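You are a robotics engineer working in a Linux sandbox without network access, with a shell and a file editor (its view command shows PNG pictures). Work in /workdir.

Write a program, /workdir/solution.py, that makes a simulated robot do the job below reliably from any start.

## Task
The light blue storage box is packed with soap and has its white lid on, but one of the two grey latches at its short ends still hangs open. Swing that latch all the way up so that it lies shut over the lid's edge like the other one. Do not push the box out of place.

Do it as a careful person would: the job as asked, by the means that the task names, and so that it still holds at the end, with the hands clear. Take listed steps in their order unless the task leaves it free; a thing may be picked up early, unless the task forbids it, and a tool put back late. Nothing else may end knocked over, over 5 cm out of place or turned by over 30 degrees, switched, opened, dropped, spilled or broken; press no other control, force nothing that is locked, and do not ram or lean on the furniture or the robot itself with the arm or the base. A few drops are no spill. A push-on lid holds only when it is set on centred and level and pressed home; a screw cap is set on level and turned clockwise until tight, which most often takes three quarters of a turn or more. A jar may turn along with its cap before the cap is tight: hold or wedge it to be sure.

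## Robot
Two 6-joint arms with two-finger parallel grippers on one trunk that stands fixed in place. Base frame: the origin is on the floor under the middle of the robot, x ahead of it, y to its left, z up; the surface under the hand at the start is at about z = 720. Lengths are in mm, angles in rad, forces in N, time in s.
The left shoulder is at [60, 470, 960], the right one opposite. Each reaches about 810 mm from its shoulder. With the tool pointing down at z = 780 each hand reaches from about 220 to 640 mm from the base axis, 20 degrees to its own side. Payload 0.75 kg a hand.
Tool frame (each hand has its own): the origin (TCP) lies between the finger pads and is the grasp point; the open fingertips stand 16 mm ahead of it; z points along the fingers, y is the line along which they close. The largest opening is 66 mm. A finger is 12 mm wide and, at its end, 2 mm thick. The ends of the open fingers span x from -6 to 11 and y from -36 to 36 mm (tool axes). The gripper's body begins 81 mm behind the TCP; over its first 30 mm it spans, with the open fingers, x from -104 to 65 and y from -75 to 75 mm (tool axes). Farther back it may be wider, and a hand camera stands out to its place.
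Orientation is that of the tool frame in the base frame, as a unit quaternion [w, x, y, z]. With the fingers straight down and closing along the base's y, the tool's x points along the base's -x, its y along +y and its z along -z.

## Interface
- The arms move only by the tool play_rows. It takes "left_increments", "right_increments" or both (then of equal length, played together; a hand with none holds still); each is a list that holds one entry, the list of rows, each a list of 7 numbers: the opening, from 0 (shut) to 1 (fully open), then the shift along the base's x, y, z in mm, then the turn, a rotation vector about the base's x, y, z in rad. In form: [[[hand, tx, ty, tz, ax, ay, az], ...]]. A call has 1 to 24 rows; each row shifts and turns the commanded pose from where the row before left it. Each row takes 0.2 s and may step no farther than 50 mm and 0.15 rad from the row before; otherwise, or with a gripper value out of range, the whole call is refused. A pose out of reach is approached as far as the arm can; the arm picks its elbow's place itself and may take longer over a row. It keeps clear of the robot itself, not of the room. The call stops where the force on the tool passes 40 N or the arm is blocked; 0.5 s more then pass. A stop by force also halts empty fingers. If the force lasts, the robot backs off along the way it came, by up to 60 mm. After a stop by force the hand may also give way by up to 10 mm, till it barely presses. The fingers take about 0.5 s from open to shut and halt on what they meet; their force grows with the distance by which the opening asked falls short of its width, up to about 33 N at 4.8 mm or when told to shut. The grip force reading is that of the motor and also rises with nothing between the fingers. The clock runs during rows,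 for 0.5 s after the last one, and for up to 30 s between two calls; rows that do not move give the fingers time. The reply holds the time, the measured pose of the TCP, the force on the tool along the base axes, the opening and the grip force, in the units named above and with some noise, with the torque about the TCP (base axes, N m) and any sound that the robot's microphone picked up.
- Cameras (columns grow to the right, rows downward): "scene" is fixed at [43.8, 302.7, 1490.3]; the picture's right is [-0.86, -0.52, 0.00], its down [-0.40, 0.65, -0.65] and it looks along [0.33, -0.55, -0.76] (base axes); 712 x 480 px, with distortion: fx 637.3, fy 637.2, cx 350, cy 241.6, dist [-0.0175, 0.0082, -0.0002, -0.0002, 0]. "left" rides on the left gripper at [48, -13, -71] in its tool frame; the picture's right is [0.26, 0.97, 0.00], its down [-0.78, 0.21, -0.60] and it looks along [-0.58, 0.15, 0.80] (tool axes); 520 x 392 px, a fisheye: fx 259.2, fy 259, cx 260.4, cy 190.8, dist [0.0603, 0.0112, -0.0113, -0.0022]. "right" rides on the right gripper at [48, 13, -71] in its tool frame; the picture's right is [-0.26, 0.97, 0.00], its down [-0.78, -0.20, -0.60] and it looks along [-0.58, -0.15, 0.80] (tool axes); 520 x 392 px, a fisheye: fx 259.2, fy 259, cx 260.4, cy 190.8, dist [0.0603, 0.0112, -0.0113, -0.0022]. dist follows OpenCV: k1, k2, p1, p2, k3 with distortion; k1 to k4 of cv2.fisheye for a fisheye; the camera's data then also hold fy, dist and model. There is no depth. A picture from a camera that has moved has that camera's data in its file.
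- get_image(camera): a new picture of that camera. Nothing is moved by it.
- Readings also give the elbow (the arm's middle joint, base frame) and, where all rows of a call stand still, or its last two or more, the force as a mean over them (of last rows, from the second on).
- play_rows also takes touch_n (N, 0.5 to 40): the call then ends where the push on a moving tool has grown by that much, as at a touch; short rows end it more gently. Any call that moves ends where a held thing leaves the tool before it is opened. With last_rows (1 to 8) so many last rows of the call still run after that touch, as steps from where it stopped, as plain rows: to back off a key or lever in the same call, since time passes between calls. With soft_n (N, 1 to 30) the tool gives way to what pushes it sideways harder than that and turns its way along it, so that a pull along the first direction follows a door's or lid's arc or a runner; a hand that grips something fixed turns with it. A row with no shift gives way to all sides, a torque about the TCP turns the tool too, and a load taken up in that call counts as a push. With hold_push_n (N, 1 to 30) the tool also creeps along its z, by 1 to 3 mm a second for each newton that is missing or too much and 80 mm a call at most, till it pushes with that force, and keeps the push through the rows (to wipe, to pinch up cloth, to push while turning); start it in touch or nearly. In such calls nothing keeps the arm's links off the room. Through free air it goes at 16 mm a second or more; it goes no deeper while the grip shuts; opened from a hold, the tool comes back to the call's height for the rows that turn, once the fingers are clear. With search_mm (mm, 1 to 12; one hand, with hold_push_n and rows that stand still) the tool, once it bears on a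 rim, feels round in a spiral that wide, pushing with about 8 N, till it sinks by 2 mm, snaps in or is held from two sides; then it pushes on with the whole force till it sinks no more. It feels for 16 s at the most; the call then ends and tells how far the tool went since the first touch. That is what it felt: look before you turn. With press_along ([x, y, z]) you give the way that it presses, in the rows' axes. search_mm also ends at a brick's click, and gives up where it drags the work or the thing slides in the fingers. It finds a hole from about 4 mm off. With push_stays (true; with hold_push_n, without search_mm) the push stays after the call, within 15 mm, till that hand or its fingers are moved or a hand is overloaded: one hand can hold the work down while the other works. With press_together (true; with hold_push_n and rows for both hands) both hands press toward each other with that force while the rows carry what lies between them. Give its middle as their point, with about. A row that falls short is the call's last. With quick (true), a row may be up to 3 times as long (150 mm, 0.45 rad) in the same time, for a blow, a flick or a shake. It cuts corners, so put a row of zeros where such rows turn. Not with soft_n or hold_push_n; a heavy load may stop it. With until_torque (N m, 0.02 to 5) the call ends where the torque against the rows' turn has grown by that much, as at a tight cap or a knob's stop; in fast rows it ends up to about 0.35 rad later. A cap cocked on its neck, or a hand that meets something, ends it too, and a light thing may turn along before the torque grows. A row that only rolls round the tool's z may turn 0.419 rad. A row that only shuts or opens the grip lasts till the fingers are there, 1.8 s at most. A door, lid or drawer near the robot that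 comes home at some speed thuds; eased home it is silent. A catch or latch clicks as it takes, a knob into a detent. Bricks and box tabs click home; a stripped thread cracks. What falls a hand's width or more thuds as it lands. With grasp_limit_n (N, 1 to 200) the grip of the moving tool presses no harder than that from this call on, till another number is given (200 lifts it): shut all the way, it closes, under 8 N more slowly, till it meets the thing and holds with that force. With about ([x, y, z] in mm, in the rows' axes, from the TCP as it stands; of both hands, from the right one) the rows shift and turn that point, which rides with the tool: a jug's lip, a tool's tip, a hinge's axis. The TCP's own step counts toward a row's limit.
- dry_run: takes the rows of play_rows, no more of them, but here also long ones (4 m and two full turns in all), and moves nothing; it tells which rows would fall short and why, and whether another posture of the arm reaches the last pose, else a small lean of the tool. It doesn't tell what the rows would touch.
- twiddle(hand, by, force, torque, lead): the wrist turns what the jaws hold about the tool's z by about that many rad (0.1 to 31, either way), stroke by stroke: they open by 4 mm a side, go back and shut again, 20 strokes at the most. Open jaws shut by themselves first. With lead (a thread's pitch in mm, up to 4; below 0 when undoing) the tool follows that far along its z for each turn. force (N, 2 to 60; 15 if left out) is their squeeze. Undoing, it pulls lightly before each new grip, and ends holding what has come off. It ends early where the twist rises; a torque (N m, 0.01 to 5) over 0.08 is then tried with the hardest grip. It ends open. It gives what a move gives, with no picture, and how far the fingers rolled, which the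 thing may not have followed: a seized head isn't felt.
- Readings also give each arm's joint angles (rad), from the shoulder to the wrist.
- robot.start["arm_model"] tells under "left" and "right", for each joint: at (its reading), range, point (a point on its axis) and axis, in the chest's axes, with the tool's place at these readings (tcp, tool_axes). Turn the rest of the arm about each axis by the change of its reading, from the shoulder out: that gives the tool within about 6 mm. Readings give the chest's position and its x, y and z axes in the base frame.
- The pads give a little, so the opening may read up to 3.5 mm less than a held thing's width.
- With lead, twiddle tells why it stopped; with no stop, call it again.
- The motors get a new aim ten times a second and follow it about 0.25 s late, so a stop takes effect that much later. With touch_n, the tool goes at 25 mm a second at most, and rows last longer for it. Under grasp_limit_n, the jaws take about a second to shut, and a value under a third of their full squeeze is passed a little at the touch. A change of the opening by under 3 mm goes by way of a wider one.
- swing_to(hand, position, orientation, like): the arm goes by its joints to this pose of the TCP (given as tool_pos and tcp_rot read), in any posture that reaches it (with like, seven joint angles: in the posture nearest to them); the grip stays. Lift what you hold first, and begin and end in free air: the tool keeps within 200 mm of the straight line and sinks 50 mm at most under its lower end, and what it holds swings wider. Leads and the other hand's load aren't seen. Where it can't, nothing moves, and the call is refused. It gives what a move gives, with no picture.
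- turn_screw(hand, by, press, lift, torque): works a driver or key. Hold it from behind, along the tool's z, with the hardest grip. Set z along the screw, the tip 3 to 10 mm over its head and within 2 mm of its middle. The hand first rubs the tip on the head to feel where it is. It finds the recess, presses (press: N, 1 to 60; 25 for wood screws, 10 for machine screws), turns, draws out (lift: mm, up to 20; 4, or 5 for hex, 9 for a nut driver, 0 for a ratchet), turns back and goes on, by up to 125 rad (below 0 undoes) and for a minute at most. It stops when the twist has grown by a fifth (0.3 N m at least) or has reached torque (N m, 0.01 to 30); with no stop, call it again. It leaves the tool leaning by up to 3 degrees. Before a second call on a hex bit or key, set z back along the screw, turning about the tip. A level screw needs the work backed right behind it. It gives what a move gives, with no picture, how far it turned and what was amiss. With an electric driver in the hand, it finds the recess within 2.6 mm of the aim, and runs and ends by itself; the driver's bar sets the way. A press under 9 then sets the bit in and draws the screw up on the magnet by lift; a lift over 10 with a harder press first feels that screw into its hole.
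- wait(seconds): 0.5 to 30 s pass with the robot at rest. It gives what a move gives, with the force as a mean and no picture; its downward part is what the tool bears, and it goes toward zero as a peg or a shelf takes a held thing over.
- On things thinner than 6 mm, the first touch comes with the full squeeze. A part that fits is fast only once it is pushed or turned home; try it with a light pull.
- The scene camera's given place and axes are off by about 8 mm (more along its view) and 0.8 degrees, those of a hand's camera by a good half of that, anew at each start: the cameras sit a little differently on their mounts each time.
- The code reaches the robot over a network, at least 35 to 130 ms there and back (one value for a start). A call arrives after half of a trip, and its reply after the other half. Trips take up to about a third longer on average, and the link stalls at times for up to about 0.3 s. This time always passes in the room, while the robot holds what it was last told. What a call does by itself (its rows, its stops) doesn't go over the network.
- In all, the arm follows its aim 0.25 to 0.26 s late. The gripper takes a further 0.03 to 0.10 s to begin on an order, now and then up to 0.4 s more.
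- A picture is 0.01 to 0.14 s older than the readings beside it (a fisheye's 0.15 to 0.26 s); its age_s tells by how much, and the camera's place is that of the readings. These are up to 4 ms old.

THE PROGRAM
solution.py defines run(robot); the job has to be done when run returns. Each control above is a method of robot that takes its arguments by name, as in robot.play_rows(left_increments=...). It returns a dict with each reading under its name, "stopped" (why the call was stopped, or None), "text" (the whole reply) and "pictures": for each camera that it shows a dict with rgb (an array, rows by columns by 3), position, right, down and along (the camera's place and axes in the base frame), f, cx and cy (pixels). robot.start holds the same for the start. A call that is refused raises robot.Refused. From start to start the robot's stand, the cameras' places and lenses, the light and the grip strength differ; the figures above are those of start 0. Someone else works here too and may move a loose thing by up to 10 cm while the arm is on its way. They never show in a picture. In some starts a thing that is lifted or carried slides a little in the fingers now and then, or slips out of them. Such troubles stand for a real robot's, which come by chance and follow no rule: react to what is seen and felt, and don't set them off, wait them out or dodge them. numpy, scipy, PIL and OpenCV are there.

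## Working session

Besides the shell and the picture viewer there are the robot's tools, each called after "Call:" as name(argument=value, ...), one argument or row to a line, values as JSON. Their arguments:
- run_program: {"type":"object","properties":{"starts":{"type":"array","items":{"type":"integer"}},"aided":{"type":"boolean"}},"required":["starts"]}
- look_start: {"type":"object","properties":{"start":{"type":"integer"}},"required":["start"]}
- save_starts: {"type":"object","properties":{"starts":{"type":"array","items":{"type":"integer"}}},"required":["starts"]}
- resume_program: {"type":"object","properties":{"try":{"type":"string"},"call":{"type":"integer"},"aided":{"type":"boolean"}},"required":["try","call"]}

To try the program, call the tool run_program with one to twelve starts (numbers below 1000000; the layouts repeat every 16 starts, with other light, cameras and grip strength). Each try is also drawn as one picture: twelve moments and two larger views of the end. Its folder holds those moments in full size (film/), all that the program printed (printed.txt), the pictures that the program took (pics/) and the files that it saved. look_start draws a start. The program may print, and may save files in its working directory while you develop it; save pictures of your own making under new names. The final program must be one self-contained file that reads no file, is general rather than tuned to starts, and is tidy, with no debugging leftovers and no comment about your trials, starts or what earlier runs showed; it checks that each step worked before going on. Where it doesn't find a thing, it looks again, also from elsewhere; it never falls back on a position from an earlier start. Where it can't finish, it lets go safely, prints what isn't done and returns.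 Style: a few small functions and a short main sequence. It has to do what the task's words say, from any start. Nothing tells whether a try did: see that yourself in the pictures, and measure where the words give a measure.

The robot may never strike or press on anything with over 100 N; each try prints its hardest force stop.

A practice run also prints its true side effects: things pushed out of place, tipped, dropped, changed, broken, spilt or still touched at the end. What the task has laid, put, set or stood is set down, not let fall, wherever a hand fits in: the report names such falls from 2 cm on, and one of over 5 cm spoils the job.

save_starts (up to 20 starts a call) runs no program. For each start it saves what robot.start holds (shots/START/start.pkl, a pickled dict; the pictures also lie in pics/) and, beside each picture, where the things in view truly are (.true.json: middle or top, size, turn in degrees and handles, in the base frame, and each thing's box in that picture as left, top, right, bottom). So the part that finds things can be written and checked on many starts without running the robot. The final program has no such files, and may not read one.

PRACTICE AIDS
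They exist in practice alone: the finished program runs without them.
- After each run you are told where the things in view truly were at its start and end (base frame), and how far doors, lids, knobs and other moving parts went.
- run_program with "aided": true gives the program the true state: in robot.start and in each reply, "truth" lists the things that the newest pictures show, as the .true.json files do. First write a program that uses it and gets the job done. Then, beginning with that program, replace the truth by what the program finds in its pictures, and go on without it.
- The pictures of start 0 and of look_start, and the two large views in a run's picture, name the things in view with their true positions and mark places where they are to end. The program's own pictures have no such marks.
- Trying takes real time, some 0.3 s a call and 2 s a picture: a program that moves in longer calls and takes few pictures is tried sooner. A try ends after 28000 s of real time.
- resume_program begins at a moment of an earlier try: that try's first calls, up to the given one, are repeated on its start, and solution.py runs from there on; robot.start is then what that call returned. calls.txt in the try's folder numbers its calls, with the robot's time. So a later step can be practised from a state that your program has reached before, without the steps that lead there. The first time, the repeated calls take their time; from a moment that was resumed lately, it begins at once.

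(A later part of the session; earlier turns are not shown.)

View /workdir/runs/021_start1004/film.png

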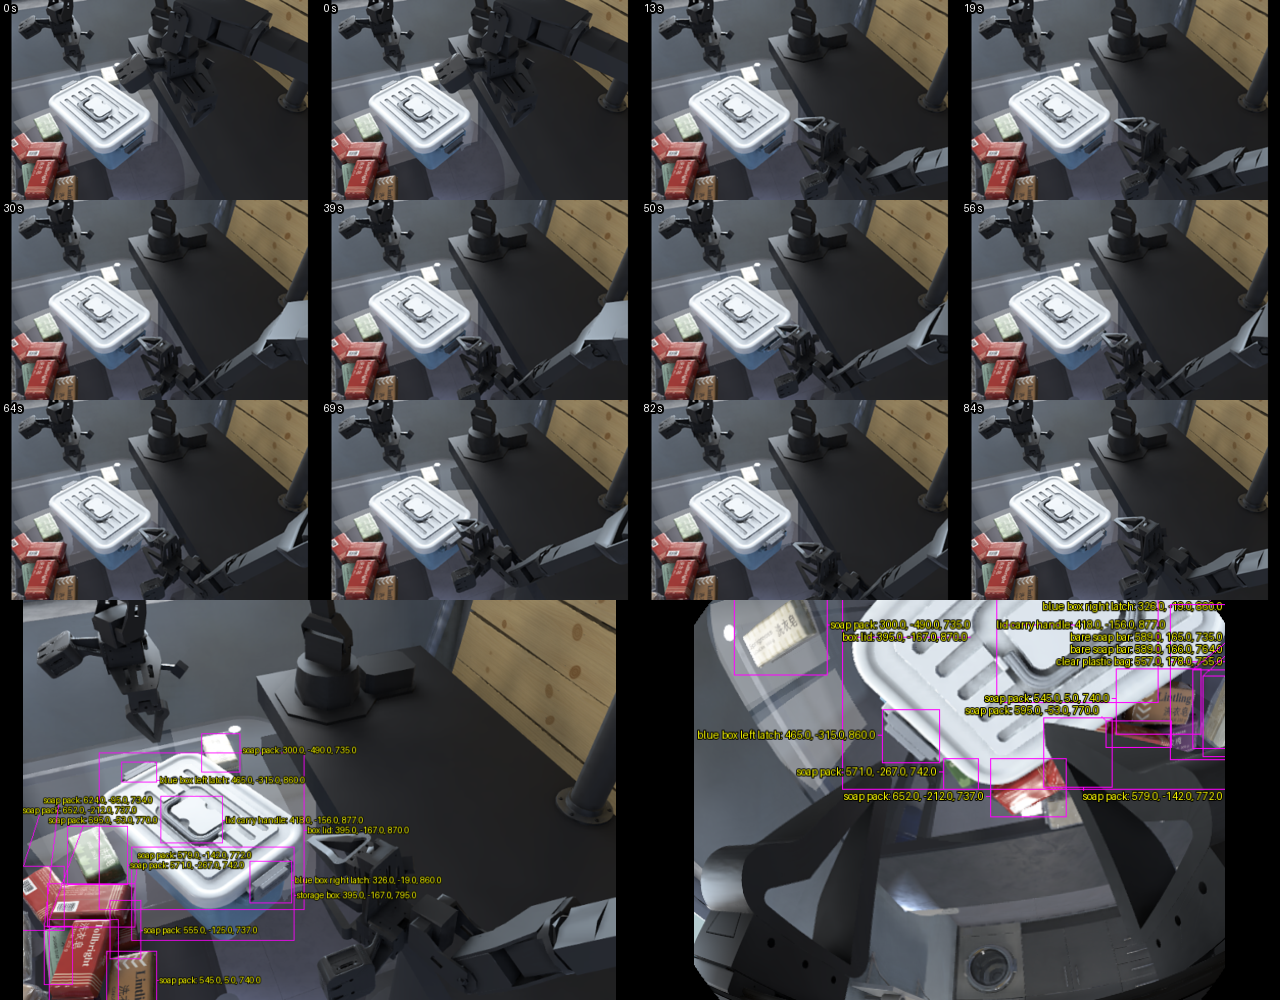

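Call:
run_program(
  starts=[1012,1013,1014,1015,20417,58233,131072,277771,404046,650013,812345,999999],
)

```text
start 1012: the program ran to its end; ended at 71 s after 55 calls; force stops 0; side effects: none; picture: runs/022_start1012/film.png
truly, at the start (base frame, mm): blue box right latch middle [431.0, -29.0, 831.0], turned to 168.0 degrees (shut 0.0, open 168.0); box lid middle [497.0, -170.0, 870.0], turned 115.0 degrees; lid carry handle middle [520.0, -159.0, 877.0], turned to -0.0 degrees (shut 0.0, open 90.0); storage box middle [497.0, -170.0, 795.0], turned 115.0 degrees; blue box left latch middle [566.0, -318.0, 860.0], turned to 0.0 degrees (shut 0.0, open 168.0)
truly, at the end (base frame, mm): blue box right latch middle [428.0, -22.0, 860.0], turned to 0.0 degrees (shut 0.0, open 168.0); lid carry handle middle [520.0, -159.0, 877.0], turned to -0.0 degrees (shut 0.0, open 90.0); box lid middle [497.0, -170.0, 870.0], turned 115.0 degrees; storage box middle [497.0, -170.0, 795.0], turned 115.0 degrees; soap pack middle [645.0, 5.0, 740.0], turned 80.0 degrees; clear plastic bag middle [657.0, 178.0, 755.0]; bare soap bar middle [689.0, 166.0, 764.0], turned 160.0 degrees; blue box left latch middle [566.0, -318.0, 860.0], turned to 0.0 degrees (shut 0.0, open 168.0); soap pack middle [695.0, -53.0, 770.0], turned 68.0 degrees; bare soap bar middle [689.0, 165.0, 735.0], turned 159.0 degrees; soap pack middle [655.0, -125.0, 737.0], turned 91.0 degrees; soap pack middle [715.0, 39.0, 734.0], turned 96.0 degrees; soap pack middle [679.0, -142.0, 772.0], turned 160.0 degrees; soap pack middle [400.0, 400.0, 736.0], turned 90.0 degrees; soap pack middle [724.0, -95.0, 734.0], turned 94.0 degrees
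truly, parts that move: blue box right latch turns from 0 (shut) to 168 (open) degrees: 168 at the start, -0 to 168 on the way, 0 at the end; lid carry handle turns from 0 (shut) to 90 (open) degrees: -0 at the start, -0 to -0 on the way, -0 at the end; blue box left latch turns from 0 (shut) to 168 (open) degrees: 0 at the start, 0 to 0 on the way, 0 at the end
The latch is shut.

start 1013: the program ran to its end; ended at 71 s after 55 calls; force stops 0; side effects: none; picture: runs/022_start1013/film.png
truly, at the start (base frame, mm): blue box right latch middle [381.0, -29.0, 831.0], turned to 168.0 degrees (shut 0.0, open 168.0); box lid middle [447.0, -170.0, 870.0], turned 115.0 degrees; lid carry handle middle [470.0, -159.0, 877.0], turned to -0.0 degrees (shut 0.0, open 90.0); storage box middle [447.0, -170.0, 795.0], turned 115.0 degrees; blue box left latch middle [516.0, -318.0, 860.0], turned to 0.0 degrees (shut 0.0, open 168.0); soap pack middle [629.0, -142.0, 772.0], turned 160.0 degrees; soap pack middle [605.0, -125.0, 737.0], turned 91.0 degrees; soap pack middle [645.0, -53.0, 770.0], turned 67.0 degrees; soap pack middle [595.0, 5.0, 740.0], turned 80.0 degrees; soap pack middle [621.0, -267.0, 742.0], turned 103.0 degrees; soap pack middle [350.0, -490.0, 735.0], turned 90.0 degrees; soap pack middle [674.0, -95.0, 734.0], turned 94.0 degrees
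truly, at the end (base frame, mm): blue box right latch middle [377.0, -22.0, 860.0], turned to 0.0 degrees (shut 0.0, open 168.0); box lid middle [447.0, -170.0, 870.0], turned 115.0 degrees; lid carry handle middle [469.0, -159.0, 877.0], turned to -0.0 degrees (shut 0.0, open 90.0); storage box middle [447.0, -170.0, 795.0], turned 115.0 degrees; blue box left latch middle [516.0, -318.0, 860.0], turned to 0.0 degrees (shut 0.0, open 168.0); soap pack middle [595.0, 5.0, 740.0], turned 80.0 degrees; clear plastic bag middle [607.0, 178.0, 755.0]; bare soap bar middle [639.0, 166.0, 764.0], turned 160.0 degrees; soap pack middle [645.0, -53.0, 770.0], turned 67.0 degrees; soap pack middle [629.0, -142.0, 772.0], turned 160.0 degrees; bare soap bar middle [639.0, 165.0, 735.0], turned 159.0 degrees; soap pack middle [605.0, -125.0, 737.0], turned 91.0 degrees; soap pack middle [665.0, 39.0, 734.0], turned 96.0 degrees; soap pack middle [621.0, -267.0, 742.0], turned 103.0 degrees; soap pack middle [674.0, -95.0, 734.0], turned 94.0 degrees; soap pack middle [350.0, -490.0, 735.0], turned 90.0 degrees
truly, parts that move: blue box right latch turns from 0 (shut) to 168 (open) degrees: 168 at the start, -0 to 168 on the way, 0 at the end; lid carry handle turns from 0 (shut) to 90 (open) degrees: -0 at the start, -0 to -0 on the way, -0 at the end; blue box left latch turns from 0 (shut) to 168 (open) degrees: 0 at the start, 0 to 0 on the way, 0 at the end
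The latch is shut.

start 1014: the program ran to its end; ended at 72 s after 55 calls; force stops 0; side effects: none; picture: runs/022_start1014/film.png
truly, at the start (base frame, mm): blue box right latch middle [331.0, -29.0, 831.0], turned to 168.0 degrees (shut 0.0, open 168.0); box lid middle [397.0, -170.0, 870.0], turned 115.0 degrees; lid carry handle middle [420.0, -159.0, 877.0], turned to -0.0 degrees (shut 0.0, open 90.0); storage box middle [397.0, -170.0, 795.0], turned 115.0 degrees; blue box left latch middle [466.0, -318.0, 860.0], turned to 0.0 degrees (shut 0.0, open 168.0); clear plastic bag middle [557.0, 178.0, 755.0]; bare soap bar middle [589.0, 166.0, 764.0], turned 160.0 degrees; soap pack middle [545.0, 5.0, 740.0], turned 80.0 degrees; bare soap bar middle [589.0, 165.0, 735.0], turned 159.0 degrees; soap pack middle [300.0, 400.0, 736.0], turned 90.0 degrees; soap pack middle [579.0, -142.0, 772.0], turned 160.0 degrees; soap pack middle [595.0, -53.0, 770.0], turned 67.0 degrees; soap pack middle [555.0, -125.0, 737.0], turned 91.0 degrees; soap pack middle [615.0, 39.0, 734.0], turned 96.0 degrees
truly, at the end (base frame, mm): blue box right latch middle [329.0, -20.0, 860.0], turned to 0.0 degrees (shut 0.0, open 168.0); box lid middle [397.0, -169.0, 870.0], turned 115.0 degrees; lid carry handle middle [419.0, -158.0, 877.0], turned to -0.0 degrees (shut 0.0, open 90.0); storage box middle [397.0, -169.0, 795.0], turned 115.0 degrees; blue box left latch middle [465.0, -317.0, 860.0], turned to 0.0 degrees (shut 0.0, open 168.0); soap pack middle [545.0, 5.0, 740.0], turned 80.0 degrees; clear plastic bag middle [557.0, 178.0, 755.0]; bare soap bar middle [589.0, 166.0, 764.0], turned 160.0 degrees; soap pack middle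 [595.0, -53.0, 770.0], turned 67.0 degrees; bare soap bar middle [589.0, 165.0, 735.0], turned 159.0 degrees; soap pack middle [555.0, -125.0, 737.0], turned 91.0 degrees; soap pack middle [615.0, 39.0, 734.0], turned 96.0 degrees; soap pack middle [579.0, -142.0, 772.0], turned 160.0 degrees; soap pack middle [300.0, 400.0, 736.0], turned 90.0 degrees; soap pack middle [624.0, -95.0, 734.0], turned 94.0 degrees
truly, parts that move: blue box right latch turns from 0 (shut) to 168 (open) degrees: 168 at the start, -0 to 168 on the way, 0 at the end; lid carry handle turns from 0 (shut) to 90 (open) degrees: -0 at the start, -0 to -0 on the way, -0 at the end; blue box left latch turns from 0 (shut) to 168 (open) degrees: 0 at the start, 0 to 0 on the way, 0 at the end
The latch is shut.

start 1015: the program ran to its end; ended at 78 s after 55 calls; force stops 0; side effects: none; picture: runs/022_start1015/film.png
truly, at the start (base frame, mm): blue box right latch middle [431.0, -29.0, 831.0], turned to 168.0 degrees (shut 0.0, open 168.0); box lid middle [497.0, -170.0, 870.0], turned 115.0 degrees; lid carry handle middle [520.0, -159.0, 877.0], turned to -0.0 degrees (shut 0.0, open 90.0); storage box middle [497.0, -170.0, 795.0], turned 115.0 degrees; blue box left latch middle [566.0, -318.0, 860.0], turned to 0.0 degrees (shut 0.0, open 168.0); soap pack middle [400.0, 400.0, 736.0], turned 90.0 degrees; clear plastic bag middle [657.0, 178.0, 755.0]
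truly, at the end (base frame, mm): blue box right latch middle [427.0, -22.0, 860.0], turned to 0.0 degrees (shut 0.0, open 168.0); lid carry handle middle [519.0, -159.0, 877.0], turned to -0.0 degrees (shut 0.0, open 90.0); box lid middle [497.0, -170.0, 870.0], turned 115.0 degrees; storage box middle [497.0, -170.0, 795.0], turned 115.0 degrees; soap pack middle [645.0, 5.0, 740.0], turned 80.0 degrees; clear plastic bag middle [657.0, 178.0, 755.0]; blue box left latch middle [566.0, -317.0, 860.0], turned to 0.0 degrees (shut 0.0, open 168.0); bare soap bar middle [689.0, 166.0, 764.0], turned 160.0 degrees; soap pack middle [695.0, -53.0, 770.0], turned 68.0 degrees; bare soap bar middle [689.0, 165.0, 735.0], turned 159.0 degrees; soap pack middle [655.0, -125.0, 737.0], turned 91.0 degrees; soap pack middle [715.0, 39.0, 734.0], turned 96.0 degrees; soap pack middle [679.0, -142.0, 772.0], turned 160.0 degrees; soap pack middle [400.0, 400.0, 736.0], turned 90.0 degrees; soap pack middle [724.0, -95.0, 734.0], turned 94.0 degrees
truly, parts that move: blue box right latch turns from 0 (shut) to 168 (open) degrees: 168 at the start, -0 to 168 on the way, 0 at the end; lid carry handle turns from 0 (shut) to 90 (open) degrees: -0 at the start, -0 to -0 on the way, -0 at the end; blue box left latch turns from 0 (shut) to 168 (open) degrees: 0 at the start, 0 to 0 on the way, 0 at the end
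The latch is shut.

start 20417: the program ran to its end; ended at 79 s after 55 calls; force stops 0; side effects: none; picture: runs/022_start20417/film.png
truly, at the start (base frame, mm): blue box right latch middle [431.0, -29.0, 831.0], turned to 168.0 degrees (shut 0.0, open 168.0); box lid middle [497.0, -170.0, 870.0], turned 115.0 degrees; lid carry handle middle [520.0, -159.0, 877.0], turned to -0.0 degrees (shut 0.0, open 90.0); storage box middle [497.0, -170.0, 795.0], turned 115.0 degrees; blue box left latch middle [566.0, -318.0, 860.0], turned to 0.0 degrees (shut 0.0, open 168.0); soap pack middle [679.0, -142.0, 772.0], turned 160.0 degrees; soap pack middle [655.0, -125.0, 737.0], turned 91.0 degrees; soap pack middle [400.0, -490.0, 735.0], turned 90.0 degrees; soap pack middle [671.0, -266.0, 742.0], turned 103.0 degrees; soap pack middle [695.0, -53.0, 770.0], turned 68.0 degrees; soap pack middle [645.0, 5.0, 740.0], turned 80.0 degrees
truly, at the end (base frame, mm): blue box right latch middle [427.0, -22.0, 860.0], turned to 0.0 degrees (shut 0.0, open 168.0); box lid middle [496.0, -170.0, 870.0], turned 115.0 degrees; lid carry handle middle [519.0, -159.0, 877.0], turned to -0.0 degrees (shut 0.0, open 90.0); storage box middle [496.0, -170.0, 795.0], turned 115.0 degrees; blue box left latch middle [566.0, -317.0, 860.0], turned to 0.0 degrees (shut 0.0, open 168.0); soap pack middle [645.0, 5.0, 740.0], turned 80.0 degrees; clear plastic bag middle [657.0, 178.0, 755.0]; bare soap bar middle [689.0, 166.0, 764.0], turned 160.0 degrees; soap pack middle [695.0, -53.0, 770.0], turned 68.0 degrees; bare soap bar middle [689.0, 165.0, 735.0], turned 159.0 degrees; soap pack middle [655.0, -125.0, 737.0], turned 91.0 degrees; soap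 pack middle [715.0, 39.0, 734.0], turned 96.0 degrees; soap pack middle [679.0, -142.0, 772.0], turned 160.0 degrees; soap pack middle [400.0, 400.0, 736.0], turned 90.0 degrees; soap pack middle [400.0, -490.0, 735.0], turned 90.0 degrees; soap pack middle [671.0, -266.0, 742.0], turned 103.0 degrees
truly, parts that move: blue box right latch turns from 0 (shut) to 168 (open) degrees: 168 at the start, -0 to 168 on the way, 0 at the end; lid carry handle turns from 0 (shut) to 90 (open) degrees: -0 at the start, -0 to -0 on the way, -0 at the end; blue box left latch turns from 0 (shut) to 168 (open) degrees: 0 at the start, 0 to 0 on the way, 0 at the end
The latch is shut.

start 58233: the program ran to its end; ended at 77 s after 55 calls; force stops 0; side effects: none; picture: runs/022_start58233/film.png
truly, at the start (base frame, mm): blue box right latch middle [331.0, -29.0, 831.0], turned to 168.0 degrees (shut 0.0, open 168.0); box lid middle [397.0, -170.0, 870.0], turned 115.0 degrees; lid carry handle middle [420.0, -159.0, 877.0], turned to -0.0 degrees (shut 0.0, open 90.0); storage box middle [397.0, -170.0, 795.0], turned 115.0 degrees; blue box left latch middle [466.0, -318.0, 860.0], turned to 0.0 degrees (shut 0.0, open 168.0); clear plastic bag middle [557.0, 178.0, 755.0]; bare soap bar middle [589.0, 166.0, 764.0], turned 160.0 degrees; soap pack middle [545.0, 5.0, 740.0], turned 80.0 degrees; soap pack middle [300.0, 400.0, 736.0], turned 90.0 degrees; bare soap bar middle [589.0, 165.0, 735.0], turned 159.0 degrees; soap pack middle [595.0, -53.0, 770.0], turned 68.0 degrees; soap pack middle [579.0, -142.0, 772.0], turned 160.0 degrees; soap pack middle [615.0, 39.0, 734.0], turned 96.0 degrees; soap pack middle [555.0, -125.0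, 737.0], turned 91.0 degrees
truly, at the end (base frame, mm): blue box right latch middle [326.0, -22.0, 860.0], turned to 0.0 degrees (shut 0.0, open 168.0); box lid middle [396.0, -169.0, 870.0], turned 115.0 degrees; lid carry handle middle [419.0, -158.0, 877.0], turned to -0.0 degrees (shut 0.0, open 90.0); storage box middle [396.0, -169.0, 795.0], turned 115.0 degrees; blue box left latch middle [466.0, -317.0, 860.0], turned to 0.0 degrees (shut 0.0, open 168.0); soap pack middle [545.0, 5.0, 740.0], turned 80.0 degrees; clear plastic bag middle [557.0, 178.0, 755.0]; bare soap bar middle [589.0, 166.0, 764.0], turned 160.0 degrees; soap pack middle [595.0, -53.0, 770.0], turned 68.0 degrees; bare soap bar middle [589.0, 165.0, 735.0], turned 159.0 degrees; soap pack middle [555.0, -125.0, 737.0], turned 91.0 degrees; soap pack middle [615.0, 39.0, 734.0], turned 96.0 degrees; soap pack middle [579.0, -142.0, 772.0], turned 160.0 degrees; soap pack middle [300.0, 400.0, 736.0], turned 90.0 degrees; soap pack middle [624.0, -95.0, 734.0], turned 94.0 degrees
truly, parts that move: blue box right latch turns from 0 (shut) to 168 (open) degrees: 168 at the start, -0 to 168 on the way, 0 at the end; lid carry handle turns from 0 (shut) to 90 (open) degrees: -0 at the start, -0 to -0 on the way, -0 at the end; blue box left latch turns from 0 (shut) to 168 (open) degrees: 0 at the start, 0 to 0 on the way, 0 at the end
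The latch is shut.

start 131072: the program ran to its end; ended at 69 s after 52 calls; force stops 0; side effects: none; picture: runs/022_start131072/film.png
truly, at the start (base frame, mm): blue box right latch middle [331.0, -29.0, 831.0], turned to 168.0 degrees (shut 0.0, open 168.0); box lid middle [397.0, -170.0, 870.0], turned 115.0 degrees; lid carry handle middle [420.0, -159.0, 877.0], turned to -0.0 degrees (shut 0.0, open 90.0); storage box middle [397.0, -170.0, 795.0], turned 115.0 degrees; blue box left latch middle [466.0, -318.0, 860.0], turned to 0.0 degrees (shut 0.0, open 168.0); clear plastic bag middle [557.0, 178.0, 755.0]; bare soap bar middle [589.0, 166.0, 764.0], turned 160.0 degrees; soap pack middle [579.0, -142.0, 772.0], turned 160.0 degrees; soap pack middle [545.0, 5.0, 740.0], turned 80.0 degrees; soap pack middle [555.0, -125.0, 737.0], turned 91.0 degrees; soap pack middle [595.0, -53.0, 770.0], turned 68.0 degrees; bare soap bar middle [589.0, 165.0, 735.0], turned 159.0 degrees; soap pack middle [571.0, -266.0, 742.0], turned 103.0 degrees; soap pack middle [615.0, 39.0, 734.0], turned 96.0 degrees; soap pack middle [300.0, 400.0, 736.0], turned 90.0 degrees; soap pack middle [624.0, -95.0, 734.0], turned 94.0 degrees
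truly, at the end (base frame, mm): blue box right latch middle [327.0, -22.0, 860.0], turned to 0.0 degrees (shut 0.0, open 168.0); box lid middle [397.0, -170.0, 870.0], turned 115.0 degrees; lid carry handle middle [419.0, -159.0, 877.0], turned to -0.0 degrees (shut 0.0, open 90.0); storage box middle [397.0, -170.0, 795.0], turned 115.0 degrees; blue box left latch middle [466.0, -317.0, 860.0], turned to 0.0 degrees (shut 0.0, open 168.0); soap pack middle [545.0, 5.0, 740.0], turned 80.0 degrees; clear plastic bag middle [557.0, 178.0, 755.0]; bare soap bar middle [589.0, 166.0, 764.0], turned 160.0 degrees; soap pack middle [579.0, -142.0, 772.0], turned 160.0 degrees; soap pack middle [595.0, -53.0, 770.0], turned 68.0 degrees; soap pack middle [555.0, -125.0, 737.0], turned 91.0 degrees; bare soap bar middle [589.0, 165.0, 735.0], turned 159.0 degrees; soap pack middle [615.0, 39.0, 734.0], turned 96.0 degrees; soap pack middle [300.0, 400.0, 736.0], turned 90.0 degrees; soap pack middle [571.0, -266.0, 742.0], turned 103.0 degrees; soap pack middle [624.0, -95.0, 734.0], turned 94.0 degrees
truly, parts that move: blue box right latch turns from 0 (shut) to 168 (open) degrees: 168 at the start, -0 to 168 on the way, 0 at the end; lid carry handle turns from 0 (shut) to 90 (open) degrees: -0 at the start, -0 to -0 on the way, -0 at the end; blue box left latch turns from 0 (shut) to 168 (open) degrees: 0 at the start, 0 to 0 on the way, 0 at the end
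The latch is shut.

start 277771: the program ran to its end; ended at 78 s after 55 calls; force stops 0; side effects: none; picture: runs/022_start277771/film.png
truly, at the start (base frame, mm): blue box right latch middle [381.0, -29.0, 831.0], turned to 168.0 degrees (shut 0.0, open 168.0); box lid middle [447.0, -170.0, 870.0], turned 115.0 degrees; lid carry handle middle [470.0, -159.0, 877.0], turned to -0.0 degrees (shut 0.0, open 90.0); storage box middle [447.0, -170.0, 795.0], turned 115.0 degrees; blue box left latch middle [516.0, -318.0, 860.0], turned to 0.0 degrees (shut 0.0, open 168.0); soap pack middle [350.0, 400.0, 736.0], turned 90.0 degrees; clear plastic bag middle [607.0, 178.0, 755.0]; bare soap bar middle [639.0, 166.0, 764.0], turned 160.0 degrees; soap pack middle [595.0, 5.0, 740.0], turned 80.0 degrees; bare soap bar middle [639.0, 165.0, 735.0], turned 159.0 degrees; soap pack middle [645.0, -53.0, 770.0], turned 67.0 degrees; soap pack middle [665.0, 39.0, 734.0], turned 96.0 degrees
truly, at the end (base frame, mm): blue box right latch middle [376.0, -22.0, 860.0], turned to 0.0 degrees (shut 0.0, open 168.0); box lid middle [446.0, -169.0, 870.0], turned 115.0 degrees; lid carry handle middle [468.0, -158.0, 877.0], turned to -0.0 degrees (shut 0.0, open 90.0); storage box middle [446.0, -169.0, 795.0], turned 115.0 degrees; blue box left latch middle [516.0, -316.0, 860.0], turned to 0.0 degrees (shut 0.0, open 168.0); soap pack middle [595.0, 5.0, 740.0], turned 80.0 degrees; clear plastic bag middle [607.0, 178.0, 755.0]; bare soap bar middle [639.0, 166.0, 764.0], turned 160.0 degrees; soap pack middle [645.0, -53.0, 770.0], turned 67.0 degrees; bare soap bar middle [639.0, 165.0, 735.0], turned 159.0 degrees; soap pack middle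 [605.0, -125.0, 737.0], turned 91.0 degrees; soap pack middle [665.0, 39.0, 734.0], turned 96.0 degrees; soap pack middle [629.0, -142.0, 772.0], turned 160.0 degrees; soap pack middle [350.0, 400.0, 736.0], turned 90.0 degrees; soap pack middle [674.0, -95.0, 734.0], turned 94.0 degrees
truly, parts that move: blue box right latch turns from 0 (shut) to 168 (open) degrees: 168 at the start, -0 to 168 on the way, 0 at the end; lid carry handle turns from 0 (shut) to 90 (open) degrees: -0 at the start, -0 to -0 on the way, -0 at the end; blue box left latch turns from 0 (shut) to 168 (open) degrees: 0 at the start, 0 to 0 on the way, 0 at the end
The latch is shut.

start 404046: the program ran to its end; ended at 66 s after 52 calls; force stops 0; side effects: none; picture: runs/022_start404046/film.png
truly, at the start (base frame, mm): blue box right latch middle [381.0, -29.0, 831.0], turned to 168.0 degrees (shut 0.0, open 168.0); box lid middle [447.0, -170.0, 870.0], turned 115.0 degrees; lid carry handle middle [470.0, -159.0, 877.0], turned to -0.0 degrees (shut 0.0, open 90.0); storage box middle [447.0, -170.0, 795.0], turned 115.0 degrees; blue box left latch middle [516.0, -318.0, 860.0], turned to 0.0 degrees (shut 0.0, open 168.0); soap pack middle [629.0, -142.0, 772.0], turned 160.0 degrees; soap pack middle [605.0, -125.0, 737.0], turned 91.0 degrees; soap pack middle [595.0, 5.0, 740.0], turned 80.0 degrees; soap pack middle [645.0, -53.0, 770.0], turned 67.0 degrees; soap pack middle [621.0, -267.0, 742.0], turned 103.0 degrees
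truly, at the end (base frame, mm): blue box right latch middle [378.0, -22.0, 860.0], turned to 0.0 degrees (shut 0.0, open 168.0); box lid middle [447.0, -170.0, 870.0], turned 115.0 degrees; lid carry handle middle [469.0, -159.0, 877.0], turned to -0.0 degrees (shut 0.0, open 90.0); storage box middle [447.0, -170.0, 795.0], turned 115.0 degrees; blue box left latch middle [516.0, -318.0, 860.0], turned to 0.0 degrees (shut 0.0, open 168.0); soap pack middle [595.0, 5.0, 740.0], turned 80.0 degrees; clear plastic bag middle [607.0, 178.0, 755.0]; bare soap bar middle [639.0, 166.0, 764.0], turned 160.0 degrees; soap pack middle [645.0, -53.0, 770.0], turned 67.0 degrees; bare soap bar middle [639.0, 165.0, 735.0], turned 159.0 degrees; soap pack middle [629.0, -142.0, 772.0], turned 160.0 degrees; soap pack middle [605.0, -125.0, 737.0], turned 91.0 degrees; soap pack middle [665.0, 39.0, 734.0], turned 96.0 degrees; soap pack middle [350.0, 400.0, 736.0], turned 90.0 degrees; soap pack middle [621.0, -267.0, 742.0], turned 103.0 degrees; soap pack middle [674.0, -95.0, 734.0], turned 94.0 degrees
truly, parts that move: blue box right latch turns from 0 (shut) to 168 (open) degrees: 168 at the start, -0 to 168 on the way, 0 at the end; lid carry handle turns from 0 (shut) to 90 (open) degrees: -0 at the start, -0 to -0 on the way, -0 at the end; blue box left latch turns from 0 (shut) to 168 (open) degrees: 0 at the start, 0 to 0 on the way, 0 at the end
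The latch is shut.

start 650013: the program ran to its end; ended at 69 s after 52 calls; force stops 0; side effects: none; picture: runs/022_start650013/film.png
truly, at the start (base frame, mm): blue box right latch middle [431.0, -29.0, 831.0], turned to 168.0 degrees (shut 0.0, open 168.0); box lid middle [497.0, -170.0, 870.0], turned 115.0 degrees; lid carry handle middle [520.0, -159.0, 877.0], turned to -0.0 degrees (shut 0.0, open 90.0); storage box middle [497.0, -170.0, 795.0], turned 115.0 degrees; blue box left latch middle [566.0, -318.0, 860.0], turned to 0.0 degrees (shut 0.0, open 168.0); soap pack middle [400.0, 400.0, 736.0], turned 90.0 degrees; soap pack middle [679.0, -142.0, 772.0], turned 160.0 degrees; clear plastic bag middle [657.0, 178.0, 755.0]; soap pack middle [645.0, 5.0, 740.0], turned 80.0 degrees; soap pack middle [655.0, -125.0, 737.0], turned 91.0 degrees; bare soap bar middle [689.0, 166.0, 764.0], turned 160.0 degrees; soap pack middle [671.0, -266.0, 742.0], turned 103.0 degrees; soap pack middle [400.0, -490.0, 735.0], turned 90.0 degrees; bare soap bar middle [689.0, 165.0, 735.0], turned 159.0 degrees; soap pack middle [695.0, -53.0, 770.0], turned 68.0 degrees
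truly, at the end (base frame, mm): blue box right latch middle [425.0, -21.0, 860.0], turned to 0.0 degrees (shut 0.0, open 168.0); box lid middle [495.0, -168.0, 870.0], turned 116.0 degrees; lid carry handle middle [518.0, -157.0, 877.0], turned to -0.0 degrees (shut 0.0, open 90.0); storage box middle [495.0, -168.0, 795.0], turned 116.0 degrees; blue box left latch middle [566.0, -315.0, 860.0], turned to 0.0 degrees (shut 0.0, open 168.0); soap pack middle [645.0, 5.0, 740.0], turned 80.0 degrees; clear plastic bag middle [657.0, 178.0, 755.0]; bare soap bar middle [689.0, 166.0, 764.0], turned 160.0 degrees; soap pack middle [695.0, -53.0, 770.0], turned 68.0 degrees; bare soap bar middle [689.0, 165.0, 735.0], turned 159.0 degrees; soap pack middle [679.0, -142.0, 772.0], turned 160.0 degrees; soap pack middle [655.0, -125.0, 737.0], turned 91.0 degrees; soap pack middle [715.0, 39.0, 734.0], turned 96.0 degrees; soap pack middle [400.0, 400.0, 736.0], turned 90.0 degrees; soap pack middle [400.0, -490.0, 735.0], turned 90.0 degrees; soap pack middle [671.0, -266.0, 742.0], turned 103.0 degrees
truly, parts that move: blue box right latch turns from 0 (shut) to 168 (open) degrees: 168 at the start, -0 to 168 on the way, 0 at the end; lid carry handle turns from 0 (shut) to 90 (open) degrees: -0 at the start, -0 to -0 on the way, -0 at the end; blue box left latch turns from 0 (shut) to 168 (open) degrees: 0 at the start, 0 to 0 on the way, 0 at the end
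The latch is shut.

start 812345: the program ran to its end; ended at 69 s after 55 calls; force stops 0; side effects: none; picture: runs/022_start812345/film.png
truly, at the start (base frame, mm): blue box right latch middle [331.0, -29.0, 831.0], turned to 168.0 degrees (shut 0.0, open 168.0); box lid middle [397.0, -170.0, 870.0], turned 115.0 degrees; lid carry handle middle [420.0, -159.0, 877.0], turned to -0.0 degrees (shut 0.0, open 90.0); clear plastic bag middle [557.0, 178.0, 755.0]; bare soap bar middle [589.0, 166.0, 764.0], turned 160.0 degrees; storage box middle [397.0, -170.0, 795.0], turned 115.0 degrees; bare soap bar middle [589.0, 165.0, 735.0], turned 159.0 degrees; soap pack middle [545.0, 5.0, 740.0], turned 80.0 degrees; soap pack middle [300.0, 400.0, 736.0], turned 90.0 degrees; soap pack middle [615.0, 39.0, 734.0], turned 96.0 degrees; blue box left latch middle [466.0, -318.0, 860.0], turned to 0.0 degrees (shut 0.0, open 168.0); soap pack middle [595.0, -53.0, 770.0], turned 67.0 degrees; soap pack middle [555.0, -125.0, 737.0], turned 91.0 degrees; soap pack middle [579.0, -142.0, 772.0], turned 160.0 degrees; soap pack middle [624.0, -95.0, 734.0], turned 94.0 degrees; twin soap pack middle [713.0, 1.0, 751.0], turned 56.0 degrees
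truly, at the end (base frame, mm): blue box right latch middle [325.0, -20.0, 860.0], turned to 0.0 degrees (shut 0.0, open 168.0); box lid middle [395.0, -168.0, 870.0], turned 115.0 degrees; lid carry handle middle [418.0, -157.0, 877.0], turned to -0.0 degrees (shut 0.0, open 90.0); storage box middle [395.0, -168.0, 795.0], turned 115.0 degrees; soap pack middle [545.0, 5.0, 740.0], turned 80.0 degrees; blue box left latch middle [465.0, -315.0, 860.0], turned to 0.0 degrees (shut 0.0, open 168.0); clear plastic bag middle [557.0, 178.0, 755.0]; bare soap bar middle [589.0, 166.0, 764.0], turned 160.0 degrees; soap pack middle [595.0, -53.0, 770.0], turned 67.0 degrees; bare soap bar middle [589.0, 165.0, 735.0], turned 159.0 degrees; soap pack middle [555.0, -125.0, 737.0], turned 91.0 degrees; soap pack middle [615.0, 39.0, 734.0], turned 96.0 degrees; soap pack middle [300.0, 400.0, 736.0], turned 90.0 degrees; soap pack middle [579.0, -142.0, 772.0], turned 160.0 degrees; soap pack middle [624.0, -95.0, 734.0], turned 94.0 degrees
truly, parts that move: blue box right latch turns from 0 (shut) to 168 (open) degrees: 168 at the start, -0 to 168 on the way, 0 at the end; lid carry handle turns from 0 (shut) to 90 (open) degrees: -0 at the start, -0 to -0 on the way, -0 at the end; blue box left latch turns from 0 (shut) to 168 (open) degrees: 0 at the start, 0 to 0 on the way, 0 at the end
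The latch is shut.

start 999999: the program ran to its end; ended at 71 s after 55 calls; force stops 0; side effects: none; picture: runs/022_start999999/film.png
truly, at the start (base frame, mm): blue box right latch middle [381.0, -29.0, 831.0], turned to 168.0 degrees (shut 0.0, open 168.0); box lid middle [447.0, -170.0, 870.0], turned 115.0 degrees; lid carry handle middle [470.0, -159.0, 877.0], turned to -0.0 degrees (shut 0.0, open 90.0); storage box middle [447.0, -170.0, 795.0], turned 115.0 degrees; blue box left latch middle [516.0, -318.0, 860.0], turned to 0.0 degrees (shut 0.0, open 168.0); soap pack middle [350.0, 400.0, 736.0], turned 90.0 degrees; soap pack middle [629.0, -142.0, 772.0], turned 160.0 degrees; clear plastic bag middle [607.0, 178.0, 755.0]; soap pack middle [605.0, -125.0, 737.0], turned 91.0 degrees; bare soap bar middle [639.0, 166.0, 764.0], turned 160.0 degrees; soap pack middle [645.0, -53.0, 770.0], turned 67.0 degrees
truly, at the end (base frame, mm): blue box right latch middle [376.0, -20.0, 860.0], turned to 0.0 degrees (shut 0.0, open 168.0); box lid middle [446.0, -168.0, 870.0], turned 115.0 degrees; lid carry handle middle [468.0, -157.0, 877.0], turned to -0.0 degrees (shut 0.0, open 90.0); storage box middle [446.0, -168.0, 795.0], turned 115.0 degrees; blue box left latch middle [515.0, -316.0, 860.0], turned to 0.0 degrees (shut 0.0, open 168.0); soap pack middle [595.0, 5.0, 740.0], turned 80.0 degrees; clear plastic bag middle [607.0, 178.0, 755.0]; bare soap bar middle [639.0, 166.0, 764.0], turned 160.0 degrees; soap pack middle [645.0, -53.0, 770.0], turned 67.0 degrees; bare soap bar middle [639.0, 165.0, 735.0], turned 159.0 degrees; soap pack middle [605.0, -125.0, 737.0], turned 91.0 degrees; soap pack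 middle [665.0, 39.0, 734.0], turned 96.0 degrees; soap pack middle [629.0, -142.0, 772.0], turned 160.0 degrees; soap pack middle [350.0, 400.0, 736.0], turned 90.0 degrees; soap pack middle [674.0, -95.0, 734.0], turned 94.0 degrees
truly, parts that move: blue box right latch turns from 0 (shut) to 168 (open) degrees: 168 at the start, -0 to 168 on the way, 0 at the end; lid carry handle turns from 0 (shut) to 90 (open) degrees: -0 at the start, -0 to -0 on the way, -0 at the end; blue box left latch turns from 0 (shut) to 168 (open) degrees: 0 at the start, 0 to 0 on the way, 0 at the end
The latch is shut.
```

```bash
cd /workdir && cmp solution.py runs/022_start999999/solution.py && cmp solution.py runs/021_start1000/solution.py && echo same; grep -nE 'truth|pickle|open\(|print\(|^import|^from' solution.py; cat runs/02[12]_*/printed.txt | sort | uniq -c
```

```text
same
10:from itertools import product
12:import cv2
13:import numpy as np
14:from numpy.linalg import inv, norm
15:from scipy.linalg import null_space
16:from scipy.spatial import ConvexHull
17:from scipy.spatial.transform import Rotation
478:            print("Trouble:", trouble)
480:            print("The latch is shut.")
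482:    print("Not done: the open latch was not seen to be shut.")
     24 The latch is shut.
```

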